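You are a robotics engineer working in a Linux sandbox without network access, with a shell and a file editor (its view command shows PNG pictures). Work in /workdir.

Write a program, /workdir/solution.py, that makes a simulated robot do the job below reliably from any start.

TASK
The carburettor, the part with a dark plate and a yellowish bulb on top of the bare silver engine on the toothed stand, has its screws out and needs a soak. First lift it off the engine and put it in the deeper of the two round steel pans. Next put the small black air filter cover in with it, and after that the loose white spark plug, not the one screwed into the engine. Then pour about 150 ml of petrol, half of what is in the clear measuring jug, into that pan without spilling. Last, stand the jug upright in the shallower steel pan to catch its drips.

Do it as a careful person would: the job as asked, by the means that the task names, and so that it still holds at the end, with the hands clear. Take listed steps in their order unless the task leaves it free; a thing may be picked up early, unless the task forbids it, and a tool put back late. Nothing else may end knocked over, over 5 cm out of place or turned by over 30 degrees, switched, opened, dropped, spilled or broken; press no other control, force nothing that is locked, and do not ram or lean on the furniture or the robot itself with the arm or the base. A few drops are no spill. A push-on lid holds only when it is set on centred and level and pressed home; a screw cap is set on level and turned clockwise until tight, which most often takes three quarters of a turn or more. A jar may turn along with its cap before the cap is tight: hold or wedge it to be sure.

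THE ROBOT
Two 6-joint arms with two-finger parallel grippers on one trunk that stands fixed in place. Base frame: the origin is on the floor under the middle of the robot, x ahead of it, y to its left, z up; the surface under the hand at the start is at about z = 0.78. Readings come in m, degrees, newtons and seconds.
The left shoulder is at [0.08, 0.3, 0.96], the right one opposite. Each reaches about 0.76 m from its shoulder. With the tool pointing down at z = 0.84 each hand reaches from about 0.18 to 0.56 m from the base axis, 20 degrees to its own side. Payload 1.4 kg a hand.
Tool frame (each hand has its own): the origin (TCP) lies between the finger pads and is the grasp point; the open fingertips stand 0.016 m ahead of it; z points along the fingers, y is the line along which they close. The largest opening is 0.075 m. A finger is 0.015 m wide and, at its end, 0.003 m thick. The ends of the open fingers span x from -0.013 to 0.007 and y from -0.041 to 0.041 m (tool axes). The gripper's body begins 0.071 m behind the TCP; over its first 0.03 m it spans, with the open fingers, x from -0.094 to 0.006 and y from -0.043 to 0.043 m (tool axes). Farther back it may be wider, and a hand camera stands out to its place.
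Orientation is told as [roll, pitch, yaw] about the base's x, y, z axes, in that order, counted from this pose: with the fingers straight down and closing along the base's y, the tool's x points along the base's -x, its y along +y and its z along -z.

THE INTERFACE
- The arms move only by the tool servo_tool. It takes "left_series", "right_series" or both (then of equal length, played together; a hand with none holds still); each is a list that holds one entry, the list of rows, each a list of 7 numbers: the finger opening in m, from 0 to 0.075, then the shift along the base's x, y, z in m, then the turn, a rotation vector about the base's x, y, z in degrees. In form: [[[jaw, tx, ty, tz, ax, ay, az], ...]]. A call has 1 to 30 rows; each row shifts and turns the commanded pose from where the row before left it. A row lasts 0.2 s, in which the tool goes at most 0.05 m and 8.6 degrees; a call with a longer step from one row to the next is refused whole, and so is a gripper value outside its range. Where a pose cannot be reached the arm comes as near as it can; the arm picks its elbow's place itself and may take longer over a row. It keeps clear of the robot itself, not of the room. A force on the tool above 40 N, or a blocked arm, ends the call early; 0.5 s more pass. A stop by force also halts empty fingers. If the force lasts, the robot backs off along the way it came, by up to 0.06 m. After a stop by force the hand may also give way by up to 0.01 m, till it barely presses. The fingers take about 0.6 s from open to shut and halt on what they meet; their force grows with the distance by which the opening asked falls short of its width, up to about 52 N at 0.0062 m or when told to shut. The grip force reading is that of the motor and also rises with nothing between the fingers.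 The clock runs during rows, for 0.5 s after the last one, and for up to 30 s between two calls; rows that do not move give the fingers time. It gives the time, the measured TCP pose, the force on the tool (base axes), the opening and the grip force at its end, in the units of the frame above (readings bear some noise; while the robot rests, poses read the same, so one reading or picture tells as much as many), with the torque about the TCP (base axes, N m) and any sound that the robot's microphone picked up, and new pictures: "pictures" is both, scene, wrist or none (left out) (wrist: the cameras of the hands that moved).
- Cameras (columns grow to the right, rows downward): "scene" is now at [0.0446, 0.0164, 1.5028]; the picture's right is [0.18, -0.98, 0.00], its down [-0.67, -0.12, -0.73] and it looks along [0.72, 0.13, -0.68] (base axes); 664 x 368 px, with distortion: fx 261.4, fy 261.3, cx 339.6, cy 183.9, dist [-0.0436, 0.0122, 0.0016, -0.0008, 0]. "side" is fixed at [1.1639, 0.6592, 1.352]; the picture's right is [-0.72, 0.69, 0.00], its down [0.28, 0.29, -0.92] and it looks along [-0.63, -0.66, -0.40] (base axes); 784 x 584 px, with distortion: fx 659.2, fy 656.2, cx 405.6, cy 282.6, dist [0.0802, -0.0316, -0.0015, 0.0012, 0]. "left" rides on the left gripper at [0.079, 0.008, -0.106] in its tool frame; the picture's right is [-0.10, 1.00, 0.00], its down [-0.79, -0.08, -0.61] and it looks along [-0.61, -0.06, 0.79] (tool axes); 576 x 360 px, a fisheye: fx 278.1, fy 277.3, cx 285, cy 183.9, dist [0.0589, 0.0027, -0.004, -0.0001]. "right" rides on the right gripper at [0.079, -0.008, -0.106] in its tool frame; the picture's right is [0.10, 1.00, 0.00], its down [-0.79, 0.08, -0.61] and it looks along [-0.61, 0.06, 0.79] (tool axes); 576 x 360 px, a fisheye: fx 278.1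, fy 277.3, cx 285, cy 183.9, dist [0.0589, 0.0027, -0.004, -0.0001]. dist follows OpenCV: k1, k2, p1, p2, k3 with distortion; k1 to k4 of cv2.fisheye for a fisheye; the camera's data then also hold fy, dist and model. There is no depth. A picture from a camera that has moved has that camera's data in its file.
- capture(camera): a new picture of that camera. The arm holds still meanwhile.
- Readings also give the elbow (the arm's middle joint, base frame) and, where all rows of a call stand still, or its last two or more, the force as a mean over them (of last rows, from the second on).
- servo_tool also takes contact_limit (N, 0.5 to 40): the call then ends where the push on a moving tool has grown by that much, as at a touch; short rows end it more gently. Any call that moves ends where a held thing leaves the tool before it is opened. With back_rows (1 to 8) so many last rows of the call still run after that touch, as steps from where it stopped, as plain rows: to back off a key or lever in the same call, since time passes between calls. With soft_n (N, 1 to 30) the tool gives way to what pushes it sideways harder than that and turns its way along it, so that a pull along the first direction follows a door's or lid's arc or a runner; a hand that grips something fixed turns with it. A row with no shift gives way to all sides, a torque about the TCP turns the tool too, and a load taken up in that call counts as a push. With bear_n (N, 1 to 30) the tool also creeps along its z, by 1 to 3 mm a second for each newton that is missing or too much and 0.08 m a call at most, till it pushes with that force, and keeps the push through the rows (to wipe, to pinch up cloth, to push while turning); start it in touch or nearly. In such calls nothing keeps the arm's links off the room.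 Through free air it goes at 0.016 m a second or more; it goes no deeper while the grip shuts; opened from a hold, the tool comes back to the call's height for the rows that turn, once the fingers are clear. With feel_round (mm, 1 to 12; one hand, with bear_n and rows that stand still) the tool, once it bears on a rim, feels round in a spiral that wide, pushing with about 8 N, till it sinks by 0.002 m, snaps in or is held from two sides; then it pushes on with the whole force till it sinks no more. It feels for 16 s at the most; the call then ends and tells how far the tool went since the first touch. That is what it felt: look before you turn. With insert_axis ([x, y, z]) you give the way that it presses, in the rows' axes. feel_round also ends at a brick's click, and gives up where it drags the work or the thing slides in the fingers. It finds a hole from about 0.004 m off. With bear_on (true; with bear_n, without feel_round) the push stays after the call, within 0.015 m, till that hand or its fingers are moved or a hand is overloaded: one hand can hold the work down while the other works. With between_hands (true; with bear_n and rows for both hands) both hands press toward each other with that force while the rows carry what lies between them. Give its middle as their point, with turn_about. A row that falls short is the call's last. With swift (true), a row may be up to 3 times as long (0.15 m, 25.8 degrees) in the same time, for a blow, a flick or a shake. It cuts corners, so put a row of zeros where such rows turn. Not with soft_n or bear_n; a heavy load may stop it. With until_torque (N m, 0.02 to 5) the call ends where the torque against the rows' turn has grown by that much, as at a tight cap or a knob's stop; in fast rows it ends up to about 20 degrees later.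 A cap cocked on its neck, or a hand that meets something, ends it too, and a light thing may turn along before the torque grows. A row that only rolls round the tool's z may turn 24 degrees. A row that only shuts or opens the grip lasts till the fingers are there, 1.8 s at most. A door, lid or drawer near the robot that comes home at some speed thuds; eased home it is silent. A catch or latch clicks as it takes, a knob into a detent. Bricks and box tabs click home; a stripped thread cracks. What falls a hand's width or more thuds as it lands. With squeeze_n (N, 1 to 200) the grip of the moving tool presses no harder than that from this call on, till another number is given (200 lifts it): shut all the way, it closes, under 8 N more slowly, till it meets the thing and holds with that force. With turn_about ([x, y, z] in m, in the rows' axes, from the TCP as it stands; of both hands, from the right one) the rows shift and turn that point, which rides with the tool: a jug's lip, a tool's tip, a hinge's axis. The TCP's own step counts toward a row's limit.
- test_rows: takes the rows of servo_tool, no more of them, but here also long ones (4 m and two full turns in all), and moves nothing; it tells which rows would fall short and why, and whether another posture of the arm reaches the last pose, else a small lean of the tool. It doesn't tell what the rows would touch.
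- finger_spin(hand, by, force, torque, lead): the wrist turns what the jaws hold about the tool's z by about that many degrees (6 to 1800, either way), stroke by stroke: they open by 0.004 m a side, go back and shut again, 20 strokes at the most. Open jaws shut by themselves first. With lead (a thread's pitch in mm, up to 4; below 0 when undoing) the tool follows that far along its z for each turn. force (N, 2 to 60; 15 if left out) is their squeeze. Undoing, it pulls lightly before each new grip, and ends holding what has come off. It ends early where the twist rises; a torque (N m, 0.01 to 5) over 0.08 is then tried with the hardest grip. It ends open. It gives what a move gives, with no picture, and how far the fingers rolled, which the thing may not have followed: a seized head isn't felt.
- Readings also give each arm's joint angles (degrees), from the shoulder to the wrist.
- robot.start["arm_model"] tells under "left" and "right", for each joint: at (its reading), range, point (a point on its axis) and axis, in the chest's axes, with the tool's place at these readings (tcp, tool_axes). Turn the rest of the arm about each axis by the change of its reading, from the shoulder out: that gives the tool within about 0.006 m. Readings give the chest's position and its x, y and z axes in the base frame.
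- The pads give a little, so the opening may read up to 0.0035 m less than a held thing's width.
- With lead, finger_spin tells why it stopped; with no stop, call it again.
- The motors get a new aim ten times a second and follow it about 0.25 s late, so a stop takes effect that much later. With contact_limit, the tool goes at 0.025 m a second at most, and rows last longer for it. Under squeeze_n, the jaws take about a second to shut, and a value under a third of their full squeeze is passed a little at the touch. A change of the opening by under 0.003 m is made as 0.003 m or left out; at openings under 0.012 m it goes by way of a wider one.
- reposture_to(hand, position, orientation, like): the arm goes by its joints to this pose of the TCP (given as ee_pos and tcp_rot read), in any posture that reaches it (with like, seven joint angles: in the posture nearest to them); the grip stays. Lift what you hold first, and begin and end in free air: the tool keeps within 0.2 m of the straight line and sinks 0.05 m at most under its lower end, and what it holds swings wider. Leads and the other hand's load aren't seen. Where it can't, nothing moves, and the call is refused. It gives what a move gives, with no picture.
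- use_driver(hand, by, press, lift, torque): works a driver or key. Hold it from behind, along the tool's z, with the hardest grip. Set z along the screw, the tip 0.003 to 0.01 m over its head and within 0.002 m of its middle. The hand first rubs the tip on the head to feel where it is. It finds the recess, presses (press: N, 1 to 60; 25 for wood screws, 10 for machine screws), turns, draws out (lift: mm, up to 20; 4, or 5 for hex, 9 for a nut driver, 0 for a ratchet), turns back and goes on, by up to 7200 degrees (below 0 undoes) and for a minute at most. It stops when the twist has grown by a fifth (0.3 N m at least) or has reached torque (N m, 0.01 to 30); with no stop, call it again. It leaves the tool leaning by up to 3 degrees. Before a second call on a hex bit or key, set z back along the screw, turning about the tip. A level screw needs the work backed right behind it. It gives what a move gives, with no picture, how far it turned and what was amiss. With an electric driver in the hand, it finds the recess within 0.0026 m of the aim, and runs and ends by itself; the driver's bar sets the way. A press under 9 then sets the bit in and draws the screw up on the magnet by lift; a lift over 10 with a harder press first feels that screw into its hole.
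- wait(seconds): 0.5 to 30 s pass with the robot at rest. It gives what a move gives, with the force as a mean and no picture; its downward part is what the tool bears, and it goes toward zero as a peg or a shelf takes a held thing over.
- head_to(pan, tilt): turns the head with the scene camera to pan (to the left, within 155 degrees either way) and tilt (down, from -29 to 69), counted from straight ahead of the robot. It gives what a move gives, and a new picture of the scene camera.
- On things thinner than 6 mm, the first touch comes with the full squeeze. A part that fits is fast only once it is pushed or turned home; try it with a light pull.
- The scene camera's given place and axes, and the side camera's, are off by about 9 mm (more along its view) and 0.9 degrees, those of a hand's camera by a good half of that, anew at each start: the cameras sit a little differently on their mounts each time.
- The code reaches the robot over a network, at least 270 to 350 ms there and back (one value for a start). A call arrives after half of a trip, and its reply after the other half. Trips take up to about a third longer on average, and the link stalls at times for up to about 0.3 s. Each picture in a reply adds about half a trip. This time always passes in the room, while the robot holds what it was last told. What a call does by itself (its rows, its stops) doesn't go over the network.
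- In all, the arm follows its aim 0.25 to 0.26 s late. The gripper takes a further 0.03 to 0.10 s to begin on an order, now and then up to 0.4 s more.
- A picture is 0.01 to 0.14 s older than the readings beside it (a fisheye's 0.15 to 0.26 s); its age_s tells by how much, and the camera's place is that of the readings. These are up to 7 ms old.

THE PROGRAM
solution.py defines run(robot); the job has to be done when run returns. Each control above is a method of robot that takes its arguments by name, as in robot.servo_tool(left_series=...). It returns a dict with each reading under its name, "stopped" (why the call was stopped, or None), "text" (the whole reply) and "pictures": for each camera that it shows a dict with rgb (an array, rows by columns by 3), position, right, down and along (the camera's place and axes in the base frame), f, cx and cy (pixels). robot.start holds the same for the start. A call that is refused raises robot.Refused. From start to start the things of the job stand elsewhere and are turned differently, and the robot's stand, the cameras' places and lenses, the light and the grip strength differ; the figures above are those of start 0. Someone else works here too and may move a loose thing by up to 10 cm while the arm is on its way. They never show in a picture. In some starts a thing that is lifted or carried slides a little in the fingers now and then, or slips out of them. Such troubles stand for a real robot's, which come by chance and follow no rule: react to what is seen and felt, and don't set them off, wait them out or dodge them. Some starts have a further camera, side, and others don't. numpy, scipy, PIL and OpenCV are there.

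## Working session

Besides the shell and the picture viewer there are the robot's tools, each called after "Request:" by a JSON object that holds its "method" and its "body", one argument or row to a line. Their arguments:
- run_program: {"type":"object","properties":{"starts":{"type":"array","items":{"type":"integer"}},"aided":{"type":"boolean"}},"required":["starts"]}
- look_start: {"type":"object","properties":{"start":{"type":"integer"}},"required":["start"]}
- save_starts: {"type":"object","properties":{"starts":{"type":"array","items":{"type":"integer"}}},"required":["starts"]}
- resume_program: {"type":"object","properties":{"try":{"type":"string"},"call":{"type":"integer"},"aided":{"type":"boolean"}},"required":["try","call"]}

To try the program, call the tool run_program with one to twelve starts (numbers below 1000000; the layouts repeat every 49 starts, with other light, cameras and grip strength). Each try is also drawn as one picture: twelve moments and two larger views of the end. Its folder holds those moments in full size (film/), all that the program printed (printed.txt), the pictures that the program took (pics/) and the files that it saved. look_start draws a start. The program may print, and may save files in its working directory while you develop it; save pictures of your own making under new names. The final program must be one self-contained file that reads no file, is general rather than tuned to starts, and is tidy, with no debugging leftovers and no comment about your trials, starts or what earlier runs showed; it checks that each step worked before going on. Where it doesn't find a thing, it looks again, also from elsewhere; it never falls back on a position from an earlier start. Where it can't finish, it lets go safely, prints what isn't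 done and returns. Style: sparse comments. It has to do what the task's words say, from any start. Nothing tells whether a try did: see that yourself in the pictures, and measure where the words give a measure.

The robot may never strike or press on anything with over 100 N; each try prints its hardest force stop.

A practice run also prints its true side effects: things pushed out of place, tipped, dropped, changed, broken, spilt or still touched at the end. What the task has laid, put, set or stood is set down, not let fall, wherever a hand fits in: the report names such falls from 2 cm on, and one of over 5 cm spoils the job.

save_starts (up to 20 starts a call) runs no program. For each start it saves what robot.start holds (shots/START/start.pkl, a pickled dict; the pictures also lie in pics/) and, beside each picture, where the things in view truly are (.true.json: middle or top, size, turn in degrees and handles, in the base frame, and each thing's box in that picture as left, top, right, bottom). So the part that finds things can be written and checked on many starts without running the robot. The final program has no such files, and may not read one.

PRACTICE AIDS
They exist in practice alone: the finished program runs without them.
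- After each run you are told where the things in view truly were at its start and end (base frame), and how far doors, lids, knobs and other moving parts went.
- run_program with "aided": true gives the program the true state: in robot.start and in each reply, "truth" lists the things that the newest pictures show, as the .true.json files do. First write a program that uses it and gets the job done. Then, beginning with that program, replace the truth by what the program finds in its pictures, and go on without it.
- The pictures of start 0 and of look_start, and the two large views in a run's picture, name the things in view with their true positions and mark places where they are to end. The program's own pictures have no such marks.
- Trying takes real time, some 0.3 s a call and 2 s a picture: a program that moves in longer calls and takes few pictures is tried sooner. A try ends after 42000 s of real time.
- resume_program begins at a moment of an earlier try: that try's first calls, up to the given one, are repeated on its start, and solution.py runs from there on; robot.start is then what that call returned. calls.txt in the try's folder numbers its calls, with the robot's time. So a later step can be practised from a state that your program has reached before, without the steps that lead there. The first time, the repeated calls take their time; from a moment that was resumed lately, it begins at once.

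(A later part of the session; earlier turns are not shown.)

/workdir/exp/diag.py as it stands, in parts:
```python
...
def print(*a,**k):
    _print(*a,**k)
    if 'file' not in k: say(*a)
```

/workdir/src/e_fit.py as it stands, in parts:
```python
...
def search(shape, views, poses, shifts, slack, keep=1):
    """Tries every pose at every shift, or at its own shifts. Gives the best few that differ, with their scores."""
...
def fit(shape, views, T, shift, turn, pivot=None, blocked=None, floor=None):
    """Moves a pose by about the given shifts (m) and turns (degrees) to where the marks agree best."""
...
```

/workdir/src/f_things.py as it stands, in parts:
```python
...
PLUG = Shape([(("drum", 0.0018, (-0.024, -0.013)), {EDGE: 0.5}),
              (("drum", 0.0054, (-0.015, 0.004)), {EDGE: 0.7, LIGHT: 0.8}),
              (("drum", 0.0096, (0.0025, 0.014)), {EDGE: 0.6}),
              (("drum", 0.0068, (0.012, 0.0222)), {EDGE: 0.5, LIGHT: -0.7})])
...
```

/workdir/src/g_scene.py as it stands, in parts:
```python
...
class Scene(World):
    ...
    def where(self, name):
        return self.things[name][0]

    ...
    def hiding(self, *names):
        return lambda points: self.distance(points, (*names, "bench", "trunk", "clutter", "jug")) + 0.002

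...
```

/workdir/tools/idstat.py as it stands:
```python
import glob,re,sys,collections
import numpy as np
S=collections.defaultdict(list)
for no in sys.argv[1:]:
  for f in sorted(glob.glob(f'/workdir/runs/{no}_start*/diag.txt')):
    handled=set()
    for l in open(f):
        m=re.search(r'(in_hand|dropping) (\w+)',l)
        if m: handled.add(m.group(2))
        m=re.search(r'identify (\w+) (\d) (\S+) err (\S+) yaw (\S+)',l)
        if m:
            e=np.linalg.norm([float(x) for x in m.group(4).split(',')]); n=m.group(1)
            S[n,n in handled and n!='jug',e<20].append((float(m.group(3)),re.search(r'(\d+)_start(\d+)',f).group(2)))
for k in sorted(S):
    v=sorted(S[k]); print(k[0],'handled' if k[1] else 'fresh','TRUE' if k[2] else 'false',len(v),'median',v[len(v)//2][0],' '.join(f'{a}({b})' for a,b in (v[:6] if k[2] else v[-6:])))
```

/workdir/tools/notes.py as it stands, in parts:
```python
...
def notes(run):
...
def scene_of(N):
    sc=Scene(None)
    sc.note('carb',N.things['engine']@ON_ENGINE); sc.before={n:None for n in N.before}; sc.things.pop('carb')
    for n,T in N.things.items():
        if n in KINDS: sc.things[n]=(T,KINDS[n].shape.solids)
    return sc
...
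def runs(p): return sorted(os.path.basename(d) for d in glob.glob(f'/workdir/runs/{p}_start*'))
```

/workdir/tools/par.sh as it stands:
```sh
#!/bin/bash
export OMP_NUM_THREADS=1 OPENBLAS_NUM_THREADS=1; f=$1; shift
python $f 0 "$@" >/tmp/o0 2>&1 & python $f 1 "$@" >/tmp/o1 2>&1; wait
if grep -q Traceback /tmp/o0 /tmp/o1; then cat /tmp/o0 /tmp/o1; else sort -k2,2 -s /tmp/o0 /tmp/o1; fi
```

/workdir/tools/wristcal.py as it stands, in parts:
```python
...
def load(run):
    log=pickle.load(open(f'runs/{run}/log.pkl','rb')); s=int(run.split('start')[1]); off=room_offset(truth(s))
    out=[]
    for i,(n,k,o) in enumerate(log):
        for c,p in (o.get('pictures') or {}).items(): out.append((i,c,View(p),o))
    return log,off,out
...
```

Request:
{"method": "run_program", "body": {
  "starts": [411,416,419,420,421,422,423,424],
  "aided": true
}}

```text
start 411: the program ran to its end; ended at 1131 s after 262 calls; force stops 0; side effects: none; picture: runs/035_start411/film.png
truly, at the start (base frame, m): carburettor middle [0.462, 0.174, 1.049], turned -125.0 degrees; steel wash tin middle [0.416, -0.177, 0.809], turned -82.0 degrees; air filter cover middle [0.354, 0.46, 0.793], turned 38.0 degrees; new spark plug middle [0.3, 0.284, 0.789], turned -90.0 degrees; measuring jug middle [0.462, -0.401, 0.852], turned 73.0 degrees; screw dish middle [0.649, -0.09, 0.801], turned 100.0 degrees; sprocket engine stand middle [0.457, 0.165, 0.85], turned -90.0 degrees; starter cup middle [0.441, 0.187, 0.982], turned to 0.0 degrees (shut 0.0, open 360.0); bare engine middle [0.456, 0.18, 0.985], turned -125.0 degrees; choke lever middle [0.433, 0.198, 1.059], turned to 0.0 degrees (shut 0.0, open 40.0); intake block middle [0.467, 0.159, 1.021], turned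 -125.0 degrees; stop switch wire middle [0.539, 0.237, 0.992]; primer bulb middle [0.449, 0.133, 1.046], slid to -0.0 (shut 0.0, open 0.006); throttle lever middle [0.481, 0.138, 1.046], turned to -0.0 degrees (shut 0.0, open 60.0); spark plug middle [0.521, 0.113, 0.97], turned -125.0 degrees; oily cotton rag middle [0.562, -0.638, 0.794]
truly, at the end (base frame, m): carburettor middle [0.824, -0.198, 0.798], turned 145.0 degrees; steel wash tin middle [0.416, -0.177, 0.809], turned -82.0 degrees; air filter cover middle [0.354, 0.46, 0.793], turned 38.0 degrees; new spark plug middle [0.3, 0.284, 0.789], turned -90.0 degrees; measuring jug middle [0.462, -0.401, 0.852], turned 73.0 degrees; screw dish middle [0.648, -0.091, 0.801], turned 103.0 degrees; starter cup middle [0.441, 0.187, 0.982], turned to 0.0 degrees (shut 0.0, open 360.0); bare engine middle [0.456, 0.18, 0.985], turned -125.0 degrees
truly, parts that move: starter cup turns from 0 (shut) to 360 (open) degrees: 0 at the start, 0 to 0 on the way, 0 at the end; choke lever turns from 0 (shut) to 40 (open) degrees: 0 at the start, 0 to 0 on the way, 0 at the end; primer bulb slides from 0 (shut) to 6 (open) mm: -0 at the start, -0 to -0 on the way, -0 at the end; throttle lever turns from 0 (shut) to 60 (open) degrees: -0 at the start, -0 to -0 on the way, -0 at the end; toolbox hasp turns from 186 (shut) to 0 (open) degrees: -0 at the start, -0 to -0 on the way, -0 at the end; toolbox lid turns from 0 (shut) to 180 (open) degrees: 180 at the start, 180 to 180 on the way, 180 at the end
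{'only': 'carb', 'carb': 18}
Trouble: DEV DROP
Trouble: no way to grip the carburettor
Trouble: no way to grip the carburettor
Trouble: no way to grip the carburettor
Trouble: no way to grip the carburettor
Trouble: no way to grip the carburettor
Not done (no way to grip the carburettor): put the carburettor in the deep pan; put the air filter cover in the deep pan; put the spark plug in the deep pan; pour the petrol; stand the jug in the shallow pan
cpu 341 real 1482

start 416: the program ran to its end; ended at 648 s after 209 calls; force stops 0; side effects: none; picture: runs/035_start416/film.png
truly, at the start (base frame, m): carburettor middle [0.462, 0.174, 1.049], turned -125.0 degrees; steel wash tin middle [0.329, -0.184, 0.809], turned 25.0 degrees; air filter cover middle [0.382, 0.419, 0.793], turned 38.0 degrees; new spark plug middle [0.3, 0.284, 0.789], turned -90.0 degrees; measuring jug middle [0.503, -0.44, 0.852], turned -135.0 degrees; screw dish middle [0.662, -0.112, 0.801], turned 114.0 degrees; sprocket engine stand middle [0.457, 0.165, 0.85], turned -90.0 degrees; starter cup middle [0.441, 0.187, 0.982], turned to 0.0 degrees (shut 0.0, open 360.0); bare engine middle [0.456, 0.18, 0.985], turned -125.0 degrees; choke lever middle [0.433, 0.198, 1.059], turned to 0.0 degrees (shut 0.0, open 40.0); intake block middle [0.467, 0.159, 1.021], turned -125.0 degrees; stop switch wire middle [0.539, 0.237, 0.992]; primer bulb middle [0.449, 0.133, 1.046], slid to -0.0 (shut 0.0, open 0.006); throttle lever middle [0.481, 0.138, 1.046], turned to -0.0 degrees (shut 0.0, open 60.0); spark plug middle [0.521, 0.113, 0.97], turned -125.0 degrees; oily cotton rag middle [0.562, -0.638, 0.794]
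truly, at the end (base frame, m): carburettor middle [0.338, -0.174, 0.802], turned -77.0 degrees; steel wash tin middle [0.335, -0.174, 0.809], turned 22.0 degrees; air filter cover middle [0.382, 0.419, 0.793], turned 38.0 degrees; new spark plug middle [0.3, 0.284, 0.789], turned -90.0 degrees; measuring jug middle [0.503, -0.44, 0.852], turned -135.0 degrees; screw dish middle [0.662, -0.112, 0.801], turned 114.0 degrees; primer bulb middle [0.335, -0.217, 0.806], slid to -0.0 (shut 0.0, open 0.006); throttle lever middle [0.307, -0.2, 0.806], turned to -0.0 degrees (shut 0.0, open 60.0); starter cup middle [0.441, 0.187, 0.982], turned to 0.0 degrees (shut 0.0, open 360.0); bare engine middle [0.456, 0.18, 0.985], turned -125.0 degrees
truly, parts that move: starter cup turns from 0 (shut) to 360 (open) degrees: 0 at the start, 0 to 0 on the way, 0 at the end; choke lever turns from 0 (shut) to 40 (open) degrees: 0 at the start, 0 to 0 on the way, 0 at the end; primer bulb slides from 0 (shut) to 6 (open) mm: -0 at the start, -0 to -0 on the way, -0 at the end; throttle lever turns from 0 (shut) to 60 (open) degrees: -0 at the start, -0 to -0 on the way, -0 at the end; toolbox hasp turns from 186 (shut) to 0 (open) degrees: -0 at the start, -0 to -0 on the way, -0 at the end
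{'only': 'carb', 'carb': 17}
Trouble: DEV DROP
Done; poured about 0 of 0 ml.
cpu 181 real 880

start 419: the program ran to its end; ended at 4055 s after 666 calls; force stops 0; side effects: carburettor on the floor; picture: runs/035_start419/film.png
truly, at the start (base frame, m): carburettor middle [0.562, 0.174, 1.049], turned -125.0 degrees; steel wash tin middle [0.445, -0.08, 0.809], turned -163.0 degrees; air filter cover middle [0.517, 0.374, 0.793], turned 95.0 degrees; new spark plug middle [0.4, 0.284, 0.789], turned -90.0 degrees; measuring jug middle [0.55, -0.387, 0.852], turned 91.0 degrees; screw dish middle [0.737, -0.303, 0.801], turned 67.0 degrees; sprocket engine stand middle [0.557, 0.165, 0.85], turned -90.0 degrees; starter cup middle [0.541, 0.187, 0.982], turned to 0.0 degrees (shut 0.0, open 360.0); bare engine middle [0.556, 0.18, 0.985], turned -125.0 degrees; choke lever middle [0.533, 0.198, 1.059], turned to 0.0 degrees (shut 0.0, open 40.0); intake block middle [0.567, 0.159, 1.021], turned -125.0 degrees; stop switch wire middle [0.639, 0.237, 0.992]; primer bulb middle [0.549, 0.133, 1.046], slid to -0.0 (shut 0.0, open 0.006); throttle lever middle [0.581, 0.138, 1.046], turned to -0.0 degrees (shut 0.0, open 60.0); spark plug middle [0.621, 0.113, 0.97], turned -125.0 degrees; oily cotton rag middle [0.662, -0.638, 0.794]
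truly, at the end (base frame, m): carburettor middle [0.258, -0.212, 0.018], turned -56.0 degrees; steel wash tin middle [0.441, -0.086, 0.809], turned -158.0 degrees; air filter cover middle [0.517, 0.374, 0.793], turned 95.0 degrees; new spark plug middle [0.4, 0.284, 0.789], turned -90.0 degrees; measuring jug middle [0.55, -0.387, 0.852], turned 91.0 degrees; screw dish middle [0.737, -0.303, 0.801], turned 67.0 degrees
truly, parts that move: starter cup turns from 0 (shut) to 360 (open) degrees: 0 at the start, 0 to 0 on the way, 0 at the end; choke lever turns from 0 (shut) to 40 (open) degrees: 0 at the start, 0 to 0.4 on the way, 0.4 at the end; primer bulb slides from 0 (shut) to 6 (open) mm: -0 at the start, -0 to -0 on the way, -0 at the end; throttle lever turns from 0 (shut) to 60 (open) degrees: -0 at the start, -0 to -0 on the way, -0 at the end; toolbox hasp turns from 186 (shut) to 0 (open) degrees: -0 at the start, -0 to -0 on the way, -0 at the end
{'only': 'carb', 'carb': 20}
Trouble: DEV DROP
Trouble: the carburettor is nowhere to be seen
Trouble: the carburettor is nowhere to be seen
Trouble: the carburettor is nowhere to be seen
Trouble: the carburettor is nowhere to be seen
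Trouble: the carburettor is nowhere to be seen
Not done (the carburettor is nowhere to be seen): put the carburettor in the deep pan; put the air filter cover in the deep pan; put the spark plug in the deep pan; pour the petrol; stand the jug in the shallow pan
cpu 2312 real 5691

start 420: the program ran to its end; ended at 3493 s after 611 calls; force stops 0; side effects: none; picture: runs/035_start420/film.png
truly, at the start (base frame, m): carburettor middle [0.562, 0.224, 1.049], turned -125.0 degrees; steel wash tin middle [0.567, -0.083, 0.809], turned 80.0 degrees; air filter cover middle [0.543, 0.519, 0.793], turned -55.0 degrees; new spark plug middle [0.4, 0.334, 0.789], turned -90.0 degrees; measuring jug middle [0.511, -0.396, 0.852], turned -120.0 degrees; screw dish middle [0.795, -0.053, 0.801], turned 5.0 degrees; sprocket engine stand middle [0.557, 0.215, 0.85], turned -90.0 degrees; starter cup middle [0.541, 0.237, 0.982], turned to 0.0 degrees (shut 0.0, open 360.0); bare engine middle [0.556, 0.23, 0.985], turned -125.0 degrees; choke lever middle [0.533, 0.248, 1.059], turned to 0.0 degrees (shut 0.0, open 40.0); intake block middle [0.567, 0.209, 1.021], turned -125.0 degrees; primer bulb middle [0.549, 0.183, 1.046], slid to -0.0 (shut 0.0, open 0.006); throttle lever middle [0.581, 0.188, 1.046], turned to -0.0 degrees (shut 0.0, open 60.0); spark plug middle [0.621, 0.163, 0.97], turned -125.0 degrees; stop switch wire middle [0.639, 0.287, 0.992]
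truly, at the end (base frame, m): carburettor middle [0.892, 0.014, 0.798], turned -154.0 degrees; steel wash tin middle [0.567, -0.083, 0.809], turned 80.0 degrees; air filter cover middle [0.543, 0.519, 0.793], turned -55.0 degrees; new spark plug middle [0.4, 0.334, 0.789], turned -90.0 degrees; measuring jug middle [0.511, -0.396, 0.852], turned -120.0 degrees; screw dish middle [0.795, -0.053, 0.801], turned 5.0 degrees
truly, parts that move: starter cup turns from 0 (shut) to 360 (open) degrees: 0 at the start, 0 to 0 on the way, 0 at the end; choke lever turns from 0 (shut) to 40 (open) degrees: 0 at the start, 0 to 0.1 on the way, 0.1 at the end; primer bulb slides from 0 (shut) to 6 (open) mm: -0 at the start, -0 to -0 on the way, -0 at the end; throttle lever turns from 0 (shut) to 60 (open) degrees: -0 at the start, -0 to -0 on the way, -0 at the end; toolbox hasp turns from 186 (shut) to 0 (open) degrees: -0 at the start, -0 to -0 on the way, -0 at the end
{'only': 'carb', 'carb': 17}
Trouble: DEV DROP
Trouble: the carburettor is nowhere to be seen
Trouble: the carburettor is nowhere to be seen
Trouble: the carburettor is nowhere to be seen
Trouble: the carburettor is nowhere to be seen
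Trouble: the carburettor is nowhere to be seen
Not done (the carburettor is nowhere to be seen): put the carburettor in the deep pan; put the air filter cover in the deep pan; put the spark plug in the deep pan; pour the petrol; stand the jug in the shallow pan
cpu 1575 real 4463

start 421: the program ran to its end; ended at 3594 s after 569 calls; force stops 0; side effects: carburettor on the floor; picture: runs/035_start421/film.png
truly, at the start (base frame, m): carburettor middle [0.512, 0.224, 1.049], turned -125.0 degrees; steel wash tin middle [0.452, -0.053, 0.809], turned -88.0 degrees; air filter cover middle [0.357, 0.49, 0.793], turned 151.0 degrees; new spark plug middle [0.35, 0.334, 0.789], turned -90.0 degrees; measuring jug middle [0.525, -0.263, 0.852], turned 44.0 degrees; screw dish middle [0.689, -0.039, 0.801], turned -128.0 degrees; sprocket engine stand middle [0.507, 0.215, 0.85], turned -90.0 degrees; starter cup middle [0.491, 0.237, 0.982], turned to 0.0 degrees (shut 0.0, open 360.0); bare engine middle [0.506, 0.23, 0.985], turned -125.0 degrees; choke lever middle [0.483, 0.248, 1.059], turned to 0.0 degrees (shut 0.0, open 40.0); intake block middle [0.517, 0.209, 1.021], turned -125.0 degrees; primer bulb middle [0.499, 0.183, 1.046], slid to -0.0 (shut 0.0, open 0.006); throttle lever middle [0.531, 0.188, 1.046], turned to -0.0 degrees (shut 0.0, open 60.0); stop switch wire middle [0.589, 0.287, 0.992]; spark plug middle [0.571, 0.163, 0.97], turned -125.0 degrees; oily cotton rag middle [0.612, -0.588, 0.794]
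truly, at the end (base frame, m): carburettor middle [0.188, 0.254, 0.018], turned 15.0 degrees; steel wash tin middle [0.445, -0.068, 0.809], turned -84.0 degrees; air filter cover middle [0.357, 0.49, 0.793], turned 151.0 degrees; new spark plug middle [0.35, 0.334, 0.789], turned -90.0 degrees; measuring jug middle [0.525, -0.263, 0.852], turned 44.0 degrees; screw dish middle [0.689, -0.039, 0.801], turned -128.0 degrees; starter cup middle [0.491, 0.237, 0.982], turned to 0.0 degrees (shut 0.0, open 360.0); bare engine middle [0.506, 0.23, 0.985], turned -125.0 degrees
truly, parts that move: starter cup turns from 0 (shut) to 360 (open) degrees: 0 at the start, 0 to 0 on the way, 0 at the end; choke lever turns from 0 (shut) to 40 (open) degrees: 0 at the start, 0 to 0 on the way, 0 at the end; primer bulb slides from 0 (shut) to 6 (open) mm: -0 at the start, -0 to -0 on the way, -0 at the end; throttle lever turns from 0 (shut) to 60 (open) degrees: -0 at the start, -0 to -0 on the way, -0 at the end; toolbox hasp turns from 186 (shut) to 0 (open) degrees: -0 at the start, -0 to -0 on the way, -0 at the end
{'only': 'carb', 'carb': 19}
Trouble: DEV DROP
Trouble: the carburettor is nowhere to be seen
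Trouble: the carburettor is nowhere to be seen
Trouble: the carburettor is nowhere to be seen
Trouble: the carburettor is nowhere to be seen
Trouble: the carburettor is nowhere to be seen
Not done (the carburettor is nowhere to be seen): put the carburettor in the deep pan; put the air filter cover in the deep pan; put the spark plug in the deep pan; pour the petrol; stand the jug in the shallow pan
cpu 2224 real 5261

start 422: the program ran to its end; ended at 1037 s after 357 calls; force stops 0; side effects: none; picture: runs/035_start422/film.png
truly, at the start (base frame, m): carburettor middle [0.512, 0.174, 1.049], turned -125.0 degrees; steel wash tin middle [0.384, -0.079, 0.809], turned -83.0 degrees; air filter cover middle [0.355, 0.402, 0.793], turned -128.0 degrees; new spark plug middle [0.35, 0.284, 0.789], turned -90.0 degrees; measuring jug middle [0.466, -0.3, 0.852], turned 89.0 degrees; screw dish middle [0.705, -0.267, 0.801], turned 33.0 degrees; starter cup middle [0.491, 0.187, 0.982], turned to 0.0 degrees (shut 0.0, open 360.0); sprocket engine stand middle [0.507, 0.165, 0.85], turned -90.0 degrees; bare engine middle [0.506, 0.18, 0.985], turned -125.0 degrees; choke lever middle [0.483, 0.198, 1.059], turned to 0.0 degrees (shut 0.0, open 40.0); intake block middle [0.517, 0.159, 1.021], turned -125.0 degrees; primer bulb middle [0.499, 0.133, 1.046], slid to -0.0 (shut 0.0, open 0.006); stop switch wire middle [0.589, 0.237, 0.992]; throttle lever middle [0.531, 0.138, 1.046], turned to -0.0 degrees (shut 0.0, open 60.0); spark plug middle [0.571, 0.113, 0.97], turned -125.0 degrees
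truly, at the end (base frame, m): carburettor middle [0.377, -0.073, 0.802], turned -168.0 degrees; steel wash tin middle [0.385, -0.079, 0.809], turned -84.0 degrees; air filter cover middle [0.368, -0.07, 0.834], turned -167.0 degrees; new spark plug middle [0.431, -0.087, 0.792], turned 19.0 degrees; measuring jug middle [0.466, -0.3, 0.852], turned 89.0 degrees; screw dish middle [0.705, -0.267, 0.801], turned 33.0 degrees
truly, parts that move: starter cup turns from 0 (shut) to 360 (open) degrees: 0 at the start, 0 to 0 on the way, 0 at the end; choke lever turns from 0 (shut) to 40 (open) degrees: 0 at the start, 0 to 0 on the way, 0 at the end; primer bulb slides from 0 (shut) to 6 (open) mm: -0 at the start, -0 to -0 on the way, -0 at the end; throttle lever turns from 0 (shut) to 60 (open) degrees: -0 at the start, -0 to -0 on the way, -0 at the end; toolbox hasp turns from 186 (shut) to 0 (open) degrees: -0 at the start, -0 to -0 on the way, -0 at the end
{'only': 'parts', 'carb': 5, 'cover': 4}
Trouble: DEV DROP
Trouble: DEV DROP
Trouble: the air filter cover has been moved
Trouble: the air filter cover has been moved
   [276] stopped: stopped in row 4 (left hand): the held thing left the tool; the commanded pose is now the measured one
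Trouble: stopped in row 4 (left hand): the held thing left the tool; the commanded pose is now the measured one
Done; poured about 0 of 0 ml.
cpu 206 real 1199

start 423: the program ran to its end; ended at 925 s after 323 calls; force stops 0; side effects: new plug on the floor; picture: runs/035_start423/film.png
truly, at the start (base frame, m): carburettor middle [0.512, 0.124, 1.049], turned -125.0 degrees; steel wash tin middle [0.384, -0.171, 0.809], turned -117.0 degrees; air filter cover middle [0.412, 0.383, 0.793], turned -27.0 degrees; new spark plug middle [0.35, 0.234, 0.789], turned -90.0 degrees; measuring jug middle [0.388, -0.438, 0.852], turned -41.0 degrees; screw dish middle [0.715, -0.31, 0.801], turned -46.0 degrees; starter cup middle [0.491, 0.137, 0.982], turned to 0.0 degrees (shut 0.0, open 360.0); sprocket engine stand middle [0.507, 0.115, 0.85], turned -90.0 degrees; bare engine middle [0.506, 0.13, 0.985], turned -125.0 degrees; choke lever middle [0.483, 0.148, 1.059], turned to 0.0 degrees (shut 0.0, open 40.0); stop switch wire middle [0.589, 0.187, 0.992]; intake block middle [0.517, 0.109, 1.021], turned -125.0 degrees; primer bulb middle [0.499, 0.083, 1.046], slid to -0.0 (shut 0.0, open 0.006); throttle lever middle [0.531, 0.088, 1.046], turned to -0.0 degrees (shut 0.0, open 60.0); spark plug middle [0.571, 0.063, 0.97], turned -125.0 degrees
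truly, at the end (base frame, m): carburettor middle [0.384, -0.182, 0.802], turned -172.0 degrees; steel wash tin middle [0.384, -0.171, 0.809], turned -117.0 degrees; air filter cover middle [0.377, -0.178, 0.834], turned -165.0 degrees; new spark plug middle [-0.353, 0.117, 0.008], turned -110.0 degrees; measuring jug middle [0.388, -0.438, 0.852], turned -41.0 degrees; screw dish middle [0.715, -0.31, 0.801], turned -46.0 degrees; throttle lever middle [0.371, -0.221, 0.799], turned to -0.0 degrees (shut 0.0, open 60.0); primer bulb middle [0.346, -0.2, 0.799], slid to -0.0 (shut 0.0, open 0.006)
truly, parts that move: starter cup turns from 0 (shut) to 360 (open) degrees: 0 at the start, 0 to 0 on the way, 0 at the end; choke lever turns from 0 (shut) to 40 (open) degrees: 0 at the start, 0 to 0.1 on the way, 0.1 at the end; primer bulb slides from 0 (shut) to 6 (open) mm: -0 at the start, -0 to -0 on the way, -0 at the end; throttle lever turns from 0 (shut) to 60 (open) degrees: -0 at the start, -0 to -0 on the way, -0 at the end; toolbox hasp turns from 186 (shut) to 0 (open) degrees: -0 at the start, -0 to -0 on the way, -0 at the end
{'only': 'parts', 'cover': 14, 'plug': 5}
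Trouble: DEV DROP
Trouble: DEV DROP
Trouble: the fingers have no proper hold
Done; poured about 0 of 0 ml.
cpu 176 real 1095

start 424: the program ran to its end; ended at 817 s after 291 calls; force stops 0; side effects: new plug on the floor; picture: runs/035_start424/film.png
truly, at the start (base frame, m): carburettor middle [0.562, 0.124, 1.049], turned -125.0 degrees; steel wash tin middle [0.466, -0.132, 0.809], turned 49.0 degrees; air filter cover middle [0.516, 0.382, 0.793], turned -118.0 degrees; new spark plug middle [0.4, 0.234, 0.789], turned -90.0 degrees; measuring jug middle [0.437, -0.445, 0.852], turned 174.0 degrees; screw dish middle [0.741, -0.157, 0.801], turned 179.0 degrees; starter cup middle [0.541, 0.137, 0.982], turned to 0.0 degrees (shut 0.0, open 360.0); sprocket engine stand middle [0.557, 0.115, 0.85], turned -90.0 degrees; bare engine middle [0.556, 0.13, 0.985], turned -125.0 degrees; choke lever middle [0.533, 0.148, 1.059], turned to 0.0 degrees (shut 0.0, open 40.0); stop switch wire middle [0.639, 0.187, 0.992]; intake block middle [0.567, 0.109, 1.021], turned -125.0 degrees; primer bulb middle [0.549, 0.083, 1.046], slid to -0.0 (shut 0.0, open 0.006); throttle lever middle [0.581, 0.088, 1.046], turned to -0.0 degrees (shut 0.0, open 60.0); spark plug middle [0.621, 0.063, 0.97], turned -125.0 degrees
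truly, at the end (base frame, m): carburettor middle [0.456, -0.135, 0.802], turned -168.0 degrees; steel wash tin middle [0.466, -0.132, 0.809], turned 49.0 degrees; air filter cover middle [0.449, -0.129, 0.834], turned -160.0 degrees; new spark plug middle [0.37, 0.351, 0.008], turned 33.0 degrees; measuring jug middle [0.437, -0.445, 0.852], turned 174.0 degrees; screw dish middle [0.741, -0.157, 0.801], turned 179.0 degrees
truly, parts that move: starter cup turns from 0 (shut) to 360 (open) degrees: 0 at the start, 0 to 0 on the way, 0 at the end; choke lever turns from 0 (shut) to 40 (open) degrees: 0 at the start, 0 to 0 on the way, 0 at the end; primer bulb slides from 0 (shut) to 6 (open) mm: -0 at the start, -0 to -0 on the way, -0 at the end; throttle lever turns from 0 (shut) to 60 (open) degrees: -0 at the start, -0 to -0 on the way, -0 at the end
{'only': 'parts', 'cover': 17, 'plug': 14}
Trouble: DEV DROP
Trouble: DEV DROP
Done; poured about 0 of 0 ml.
cpu 146 real 919
```

```bash
cd /workdir; for s in 423 424 422; do echo == $s; sed -n '/identify cover/,$p' runs/035_start$s/diag.txt | cut -c1-150; done
```

```text
== 423
[114] identify cover 3 0.53 err 2,-1,-0 yaw 1 tilt 0/0 guess err 4,-2,0 yaw 3 tilt 0/0 1s
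[119] track cover False was err 2,-1,-0 yaw 1 tilt 0/0 now err 3,-1,-0 yaw 3 tilt 0/0 1s
[125] track cover False was err 3,-1,-0 yaw 3 tilt 0/0 now err 2,-0,-0 yaw 1 tilt 1/0 1s
[134] in_hand cover was err 4,2,-1 yaw 1 tilt 2/2 now err 4,2,-1 yaw 0 tilt 1/2 w 0.0588 0s
[135] dropping cover [0.405 0.365 0.843]
[136] Trouble: DEV DROP
[150] identify tin 3 0.52 err 2,1,-0 yaw 0 tilt 0/0 guess err -0,3,-1 yaw 0 tilt 0/0 1s
[160] identify cover 3 0.52 err 2,-1,-0 yaw -0 tilt 0/0 guess err -4,-7,0 yaw -10 tilt 180/0 7s
[165] track cover False was err 2,-1,-0 yaw -0 tilt 0/0 now err 3,-1,-0 yaw 2 tilt 1/0 1s
[170] track cover False was err 3,-1,-0 yaw 2 tilt 1/0 now err 2,0,-1 yaw -0 tilt 1/0 1s
[177] in_hand cover was err 4,0,-2 yaw -0 tilt 2/1 now err 4,1,-2 yaw -0 tilt 2/1 w 0.0582 0s
[187] in_hand cover was err 2,1,1 yaw 0 tilt 1/2 now err 2,1,1 yaw 0 tilt 1/2 w 0.0582 0s
[187] track tin False was err 2,1,-0 yaw 0 tilt 0/0 now err 2,-0,-1 yaw 0 tilt 0/0 2s
[193] release cover [-16.   7.  55.]
[198] after cover 2 0.38 was err 3,0,1 yaw -0 tilt 0/0 now err 2,-0,0 yaw 0 tilt 2/0
[209] identify plug 3 0.42 err 2,-1,1 yaw -1 tilt 90/90 guess err 2,-2,1 yaw 0 tilt 90/90 1s
[214] track plug False was err 2,-1,1 yaw -1 tilt 90/90 now err 2,-1,1 yaw -1 tilt 90/90 1s
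[218] track plug False was err 2,-1,1 yaw -1 tilt 90/90 now err 2,-1,1 yaw -1 tilt 90/90 1s
[224] dropping plug [0.345 0.227 0.819]
[225] Trouble: DEV DROP
[239] identify tin 3 0.54 err 3,1,-1 yaw 0 tilt 0/0 guess err -0,-1,-1 yaw 0 tilt 0/0 1s
[249] identify plug 3 0.14 err 659,296,780 yaw -168 tilt 77/103 guess err 667,325,782 yaw 170 tilt 90/103 3s
[257] identify plug 3 0.11 err 658,342,781 yaw 34 tilt 90/103 guess err 673,327,782 yaw 170 tilt 90/103 3s
[263] identify plug 3 0.13 err 666,99,782 yaw 124 tilt 90/103 guess err 700,117,782 yaw 19 tilt 90/103 3s
[273] identify plug 3 0.29 err 659,-294,850 yaw 120 tilt 147/103 guess err 701,-301,786 yaw -160 tilt 90/103 10s
[279] identify plug 3 0.30 err 695,-271,826 yaw -119 tilt 63/103 guess err 659,-294,850 yaw 120 tilt 147/103 11s
[284] track plug False was err 695,-271,826 yaw -119 tilt 63/103 now err 695,-271,826 yaw -119 tilt 63/103 1s
[288] track plug False was err 695,-271,826 yaw -119 tilt 63/103 now err 695,-271,826 yaw -119 tilt 63/103 1s
[296] Trouble: the fingers have no proper hold
[310] identify tin 3 0.54 err 3,1,-0 yaw 0 tilt 0/0 guess err -0,3,-1 yaw 0 tilt 0/0 1s
[321] identify plug 3 0.29 err 713,-314,786 yaw 108 tilt 115/103 guess err 707,-325,782 yaw -10 tilt 90/103 10s
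[321] Done; poured about 0 of 0 ml.
[323] cpu 176 real 1095
== 424
[120] identify cover 3 0.49 err -3,3,0 yaw -0 tilt 0/0 guess err -3,6,0 yaw -2 tilt 0/0 1s
[127] track cover False was err -3,3,0 yaw -0 tilt 0/0 now err -2,2,0 yaw -1 tilt 1/0 1s
[131] track cover False was err -2,2,0 yaw -1 tilt 1/0 now err -3,3,1 yaw -0 tilt 1/0 1s
[138] in_hand cover was err -4,3,2 yaw 0 tilt 2/1 now err -4,3,2 yaw -0 tilt 2/1 w 0.0595 0s
[139] dropping cover [0.498 0.324 0.854]
[140] Trouble: DEV DROP
[153] identify tin 3 0.53 err -1,-1,-0 yaw 0 tilt 0/0 guess err -2,0,-1 yaw 0 tilt 0/0 1s
[164] identify cover 3 0.57 err -3,2,0 yaw -1 tilt 0/0 guess err -12,-5,0 yaw -173 tilt 180/0 7s
[170] track cover False was err -3,2,0 yaw -1 tilt 0/0 now err -2,2,0 yaw -0 tilt 0/0 1s
[175] track cover False was err -2,2,0 yaw -0 tilt 0/0 now err -3,3,1 yaw -1 tilt 0/0 1s
[185] in_hand cover was err -4,3,1 yaw -0 tilt 2/1 now err -4,3,1 yaw -0 tilt 2/1 w 0.0595 0s
[192] in_hand cover was err 0,-1,1 yaw 0 tilt 0/2 now err 0,-1,1 yaw 0 tilt 0/2 w 0.0595 0s
[192] track tin False was err -1,-1,-0 yaw 0 tilt 0/0 now err -1,-2,-1 yaw 0 tilt 0/0 2s
[200] release cover [-19.   5.  61.]
[205] after cover 2 0.44 was err -3,-1,7 yaw -0 tilt 0/0 now err -1,-2,0 yaw 0 tilt 1/0
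[216] identify plug 3 0.45 err -4,1,1 yaw -1 tilt 90/90 guess err -4,-2,1 yaw 0 tilt 90/90 1s
[222] track plug False was err -4,1,1 yaw -1 tilt 90/90 now err -4,1,1 yaw -1 tilt 90/90 1s
[226] track plug False was err -4,1,1 yaw -1 tilt 90/90 now err -4,1,1 yaw -1 tilt 90/90 1s
[235] dropping plug [0.408 0.222 0.854]
[236] Trouble: DEV DROP
[250] identify tin 3 0.54 err -1,-0,-0 yaw 0 tilt 0/0 guess err -2,0,-1 yaw 0 tilt 0/0 1s
[261] identify plug 3 0.10 err 72,-142,791 yaw -28 tilt 111/103 guess err 51,-123,782 yaw -124 tilt 89/103 3s
[273] identify plug 3 0.19 err 153,-348,781 yaw 109 tilt 90/103 guess err 154,-331,782 yaw 177 tilt 90/103 3s
[280] identify plug 3 0.21 err 119,-197,785 yaw 89 tilt 109/103 guess err 124,-197,782 yaw 117 tilt 90/103 3s
[289] identify plug 3 0.32 err 55,-507,791 yaw -6 tilt 134/103 guess err 60,-507,782 yaw 27 tilt 90/103 11s
[289] Done; poured about 0 of 0 ml.
[291] cpu 146 real 919
== 422
[155] identify cover 3 0.57 err 0,-1,0 yaw -0 tilt 0/0 guess err 2,-2,0 yaw 8 tilt 0/0 2s
[160] track cover False was err 0,-1,0 yaw -0 tilt 0/0 now err -0,-1,-0 yaw 1 tilt 0/0 1s
[167] track cover False was err -0,-1,-0 yaw 1 tilt 0/0 now err -0,-0,-1 yaw 0 tilt 0/0 1s
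[173] dropping cover [0.355 0.397 0.813]
[174] Trouble: DEV DROP
[186] identify tin 3 0.59 err 1,-2,-0 yaw 0 tilt 0/0 guess err -0,-1,-1 yaw 0 tilt 0/0 1s
[196] identify cover 3 0.40 err -8,-7,1 yaw 178 tilt 174/0 guess err -8,-43,26 yaw -83 tilt 105/0 6s
[201] track cover False was err -8,-7,1 yaw 178 tilt 174/0 now err -7,8,2 yaw -178 tilt 174/0 1s
[206] track cover True was err -7,8,2 yaw -178 tilt 174/0 now err -10,-10,1 yaw 178 tilt 174/0 1s
[206] Trouble: the air filter cover has been moved
[217] identify tin 3 0.57 err 1,-2,-0 yaw 0 tilt 0/0 guess err -0,-1,-1 yaw 0 tilt 0/0 1s
[227] identify cover 3 0.40 err -8,-8,1 yaw 177 tilt 173/0 guess err -8,-43,26 yaw -83 tilt 105/0 7s
[232] track cover False was err -8,-8,1 yaw 177 tilt 173/0 now err -8,7,3 yaw -180 tilt 173/0 1s
[237] track cover True was err -8,7,3 yaw -180 tilt 173/0 now err -9,-10,1 yaw 177 tilt 173/0 1s
[237] Trouble: the air filter cover has been moved
[248] identify tin 3 0.57 err 1,-2,-0 yaw 0 tilt 0/0 guess err -0,-1,-1 yaw 0 tilt 0/0 1s
[258] identify cover 3 0.40 err -7,-6,-0 yaw 178 tilt 180/0 guess err -8,-43,26 yaw -83 tilt 105/0 7s
[263] track cover False was err -7,-6,-0 yaw 178 tilt 180/0 now err -7,5,0 yaw 179 tilt 179/0 1s
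[270] track cover False was err -7,5,0 yaw 179 tilt 179/0 now err -7,9,1 yaw -174 tilt 179/0 1s
[276]    [276] stopped: stopped in row 4 (left hand): the held thing left the tool; the commanded pose is now the measured one
[276] Trouble: stopped in row 4 (left hand): the held thing left the tool; the commanded pose is now the measured one
[285] in_hand cover was err -1,17,14 yaw -179 tilt 179/1 now err 1,-3,2 yaw 179 tilt 150/1 w 0.0348 0s
[285] track tin False was err 1,-2,-0 yaw 0 tilt 0/0 now err 1,-3,-1 yaw 0 tilt 0/0 2s
[289] in_hand cover was err -0,-3,1 yaw -179 tilt 137/53 now err 3,3,-2 yaw 180 tilt 131/53 w 0.0348 0s
[289] track tin False was err 1,-3,-1 yaw 0 tilt 0/0 now err 1,-2,-0 yaw 0 tilt 1/0 2s
[293] in_hand cover was err -0,0,-5 yaw 179 tilt 179/9 now err -0,-0,-6 yaw 179 tilt 179/9 w 0.0348 0s
[293] track tin False was err 1,-2,-0 yaw 0 tilt 1/0 now err 1,-2,-0 yaw 0 tilt 1/0 2s
[299] release cover [-19.   9.  57.]
[304] after cover 2 0.29 was err -2,-3,3 yaw 178 tilt 180/0 now err -2,-0,4 yaw 172 tilt 150/0
[305] identify cover 2 0.32 err 1,-2,-13 yaw 180 tilt 180/0 guess err -2,-3,3 yaw 178 tilt 180/0 16s
[316] identify plug 3 0.49 err -1,-1,1 yaw -1 tilt 90/90 guess err -2,-4,1 yaw 0 tilt 90/90 1s
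[322] track plug False was err -1,-1,1 yaw -1 tilt 90/90 now err -1,-1,1 yaw -1 tilt 90/90 1s
[326] track plug False was err -1,-1,1 yaw -1 tilt 90/90 now err -1,-1,1 yaw -1 tilt 90/90 1s
[343] track tin False was err 1,-2,-0 yaw 0 tilt 1/0 now err 1,-1,-1 yaw 0 tilt 1/0 1s
[349] release plug [45. -7. 19.]
[354] after plug 2 0.24 was err -1,0,6 yaw 1 tilt 90/102 now err 16,1,4 yaw 4 tilt 116/102
[354] Done; poured about 0 of 0 ml.
[357] cpu 206 real 1199
```

```bash
cd /workdir && cat > /tmp/s.py <<'EOF'
import pickle,sys,glob,re,os
for d in sorted(glob.glob('/workdir/runs/0[23][0-9]_start*')):
    if not os.path.exists(d+'/log.pkl') or d[-20:].split('/')[-1][:3]<'023': continue
    log=pickle.load(open(d+'/log.pkl','rb')); out=[]
    for i,(n,k,o) in enumerate(log):
        for key,v in o.items():
            if re.search('sound|heard|micro',key): out.append(f'[{i} {n}] {key}: {v}')
    ev=[l.strip()[:45] for l in open(d+'/diag.txt') if 'dropping' in l or ('left the tool' in l and 'Trouble' in l)]
    if out or ev: print(os.path.basename(d),'|',' '.join(re.sub(r'Trouble: stopped.*','SLIP',re.sub(r' \[[-\d ].*','',e)) for e in ev),'|',' ; '.join(out)[:260])
EOF
python /tmp/s.py; sed -n 1,30p src/c_arm.py
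```

```text
023_start113 | [131] dropping cover | [132 servo_tool] heard: thud
023_start115 | [151] dropping cover [285] dropping plug | 
023_start116 | [79] dropping carb | 
023_start119 | [85] dropping carb | [86 servo_tool] heard: thud, thud, thud
023_start127 | [83] dropping carb [198] dropping cover | [84 servo_tool] heard: thud
025_start249 | [80] SLIP | [80 servo_tool] heard: click, thud ; [81 wait] heard: click, click
025_start269 | [79] SLIP [273] SLIP | [79 servo_tool] heard: thud
026_start294 | [127] SLIP | 
034_start409 | [88] dropping carb | [89 servo_tool] heard: click, click
034_start410 | [88] SLIP | [88 servo_tool] heard: thud, thud, click, thud
034_start411 | [88] dropping carb | [89 servo_tool] heard: thud, click ; [454 servo_tool] heard: click
034_start412 | [92] dropping carb | 
034_start413 | [87] dropping carb | [88 servo_tool] heard: thud
034_start415 | [86] dropping carb | [87 servo_tool] heard: thud, click
034_start416 | [86] dropping carb | 
034_start417 | [84] dropping carb | 
034_start418 | [83] dropping carb | [84 servo_tool] heard: thud
034_start419 | [116] dropping carb | [117 servo_tool] heard: thud
035_start411 | [87] dropping carb | [88 servo_tool] heard: thud
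035_start416 | [88] dropping carb | [89 servo_tool] heard: thud, click, click
035_start419 | [101] dropping carb | [102 servo_tool] heard: thud, thud
035_start420 | [112] dropping carb | 
035_start421 | [88] dropping carb | [89 servo_tool] heard: thud, thud, thud
035_start422 | [85] dropping carb [173] dropping cover [276] SLIP | 
035_start423 | [135] dropping cover [224] dropping plug | [225 servo_tool] heard: thud, thud, thud
035_start424 | [139] dropping cover [235] dropping plug | [237 wait] heard: thud, thud
from b_calib import *


class Trouble(Exception):
    """A step that went wrong."""


# pose: of the thing in the tool's axes; origin: the tool's pose when it was taken
Load = namedtuple("Load", "name points pose origin")


class Rig:
    """The robot, its newest readings and its calibration."""

    def __init__(self, robot):
        self.robot = robot
        self.now = start = robot.start
        chest = pose(np.array(start["chest axes"]).T, start["chest position"])
        chains = {s: Kinematics(start["arm_model"][s], chest) for s in SIDES}
        self.cal = Calibration(chains, None)
        self.arms = self.left, self.right = Arm(self, "left"), Arm(self, "right")

    def call(self, name, **args):
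        try:
            reply = getattr(self.robot, name)(**args)
        except self.robot.Refused as refusal:
            raise Trouble(str(refusal)) from refusal
        if "left_ee_pos" in reply:
            self.now = reply
        return reply
```

```bash
cd /workdir && python tools/idstat.py 023 024 025 026 033 034 035 | cut -c1-170
```

```text
carb fresh false 10 median -0.42 -0.48(228) -0.42(228) -0.4(228) -0.28(420) -0.09(228) -0.07(228)
carb fresh TRUE 69 median 0.38 0.08(228) 0.11(228) 0.11(228) 0.11(228) 0.25(228) 0.26(228)
carb handled false 425 median 0.04 0.19(119) 0.19(411) 0.23(416) 0.25(416) 0.28(416) 0.29(419)
carb handled TRUE 98 median 0.21 0.05(416) 0.07(416) 0.07(416) 0.07(416) 0.08(416) 0.08(416)
cover fresh false 2 median 0.23 0.23(407) 0.23(407)
cover fresh TRUE 53 median 0.54 0.46(104) 0.46(234) 0.47(228) 0.49(111) 0.49(424) 0.5(233)
cover handled false 40 median 0.19 0.24(113) 0.24(113) 0.25(113) 0.3(113) 0.31(299) 0.39(113)
cover handled TRUE 26 median 0.34 0.26(115) 0.26(269) 0.28(127) 0.29(313) 0.3(232) 0.3(296)
dish fresh false 4 median 0.14 0.11(303) 0.12(306) 0.14(253) 0.22(403)
dish fresh TRUE 38 median 0.34 0.2(228) 0.27(303) 0.28(228) 0.29(104) 0.29(228) 0.29(272)
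jug fresh false 5 median 0.06 0.05(272) 0.05(419) 0.06(272) 0.06(419) 0.06(419)
jug fresh TRUE 93 median 0.32 0.23(306) 0.23(405) 0.24(405) 0.24(424) 0.25(108) 0.25(248)
plug fresh false 2 median 0.27 0.26(127) 0.27(127)
plug fresh TRUE 44 median 0.47 0.31(403) 0.35(306) 0.39(228) 0.42(423) 0.43(232) 0.43(274)
plug handled false 14 median 0.22 0.24(115) 0.25(115) 0.29(423) 0.29(423) 0.3(423) 0.32(424)
tin fresh TRUE 195 median 0.51 0.28(228) 0.39(269) 0.4(299) 0.4(320) 0.41(115) 0.41(408)
```

```bash
cd /workdir && cat > tools/d6.py <<'EOF'
from notes import *
half=int(sys.argv[1]); out=[]
for run in (runs('024')+runs('025')+runs('026')+runs('033'))[half::2]:
    if run in('025_start249',): continue
    c,NS=notes(run)
    for N in NS:
        if N.what=='track' and N.name=='plug':
            sc=scene_of(N); out.append(round(fit(PLUG,N.views,sc.where('plug'),(0.004,0.004,0.001),(0.3,0.3,3),blocked=sc.hiding('plug'))[0],2))
print('a a',sorted(out))
EOF
bash tools/par.sh tools/d6.py
```

```text
a a [0.18, 0.29, 0.29, 0.29, 0.3, 0.3, 0.31, 0.31, 0.31, 0.32, 0.32, 0.32, 0.32, 0.33, 0.34, 0.34, 0.34, 0.35, 0.35, 0.35, 0.35, 0.35, 0.36, 0.36, 0.36, 0.36, 0.37, 0.37, 0.37, 0.38, 0.38, 0.39, 0.4, 0.41]
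a a [0.29, 0.3, 0.3, 0.3, 0.31, 0.31, 0.32, 0.32, 0.32, 0.32, 0.33, 0.33, 0.33, 0.34, 0.34, 0.34, 0.34, 0.34, 0.35, 0.35, 0.35, 0.35, 0.35, 0.35, 0.35, 0.35, 0.36, 0.36, 0.36, 0.36, 0.36, 0.37, 0.37, 0.38]
```

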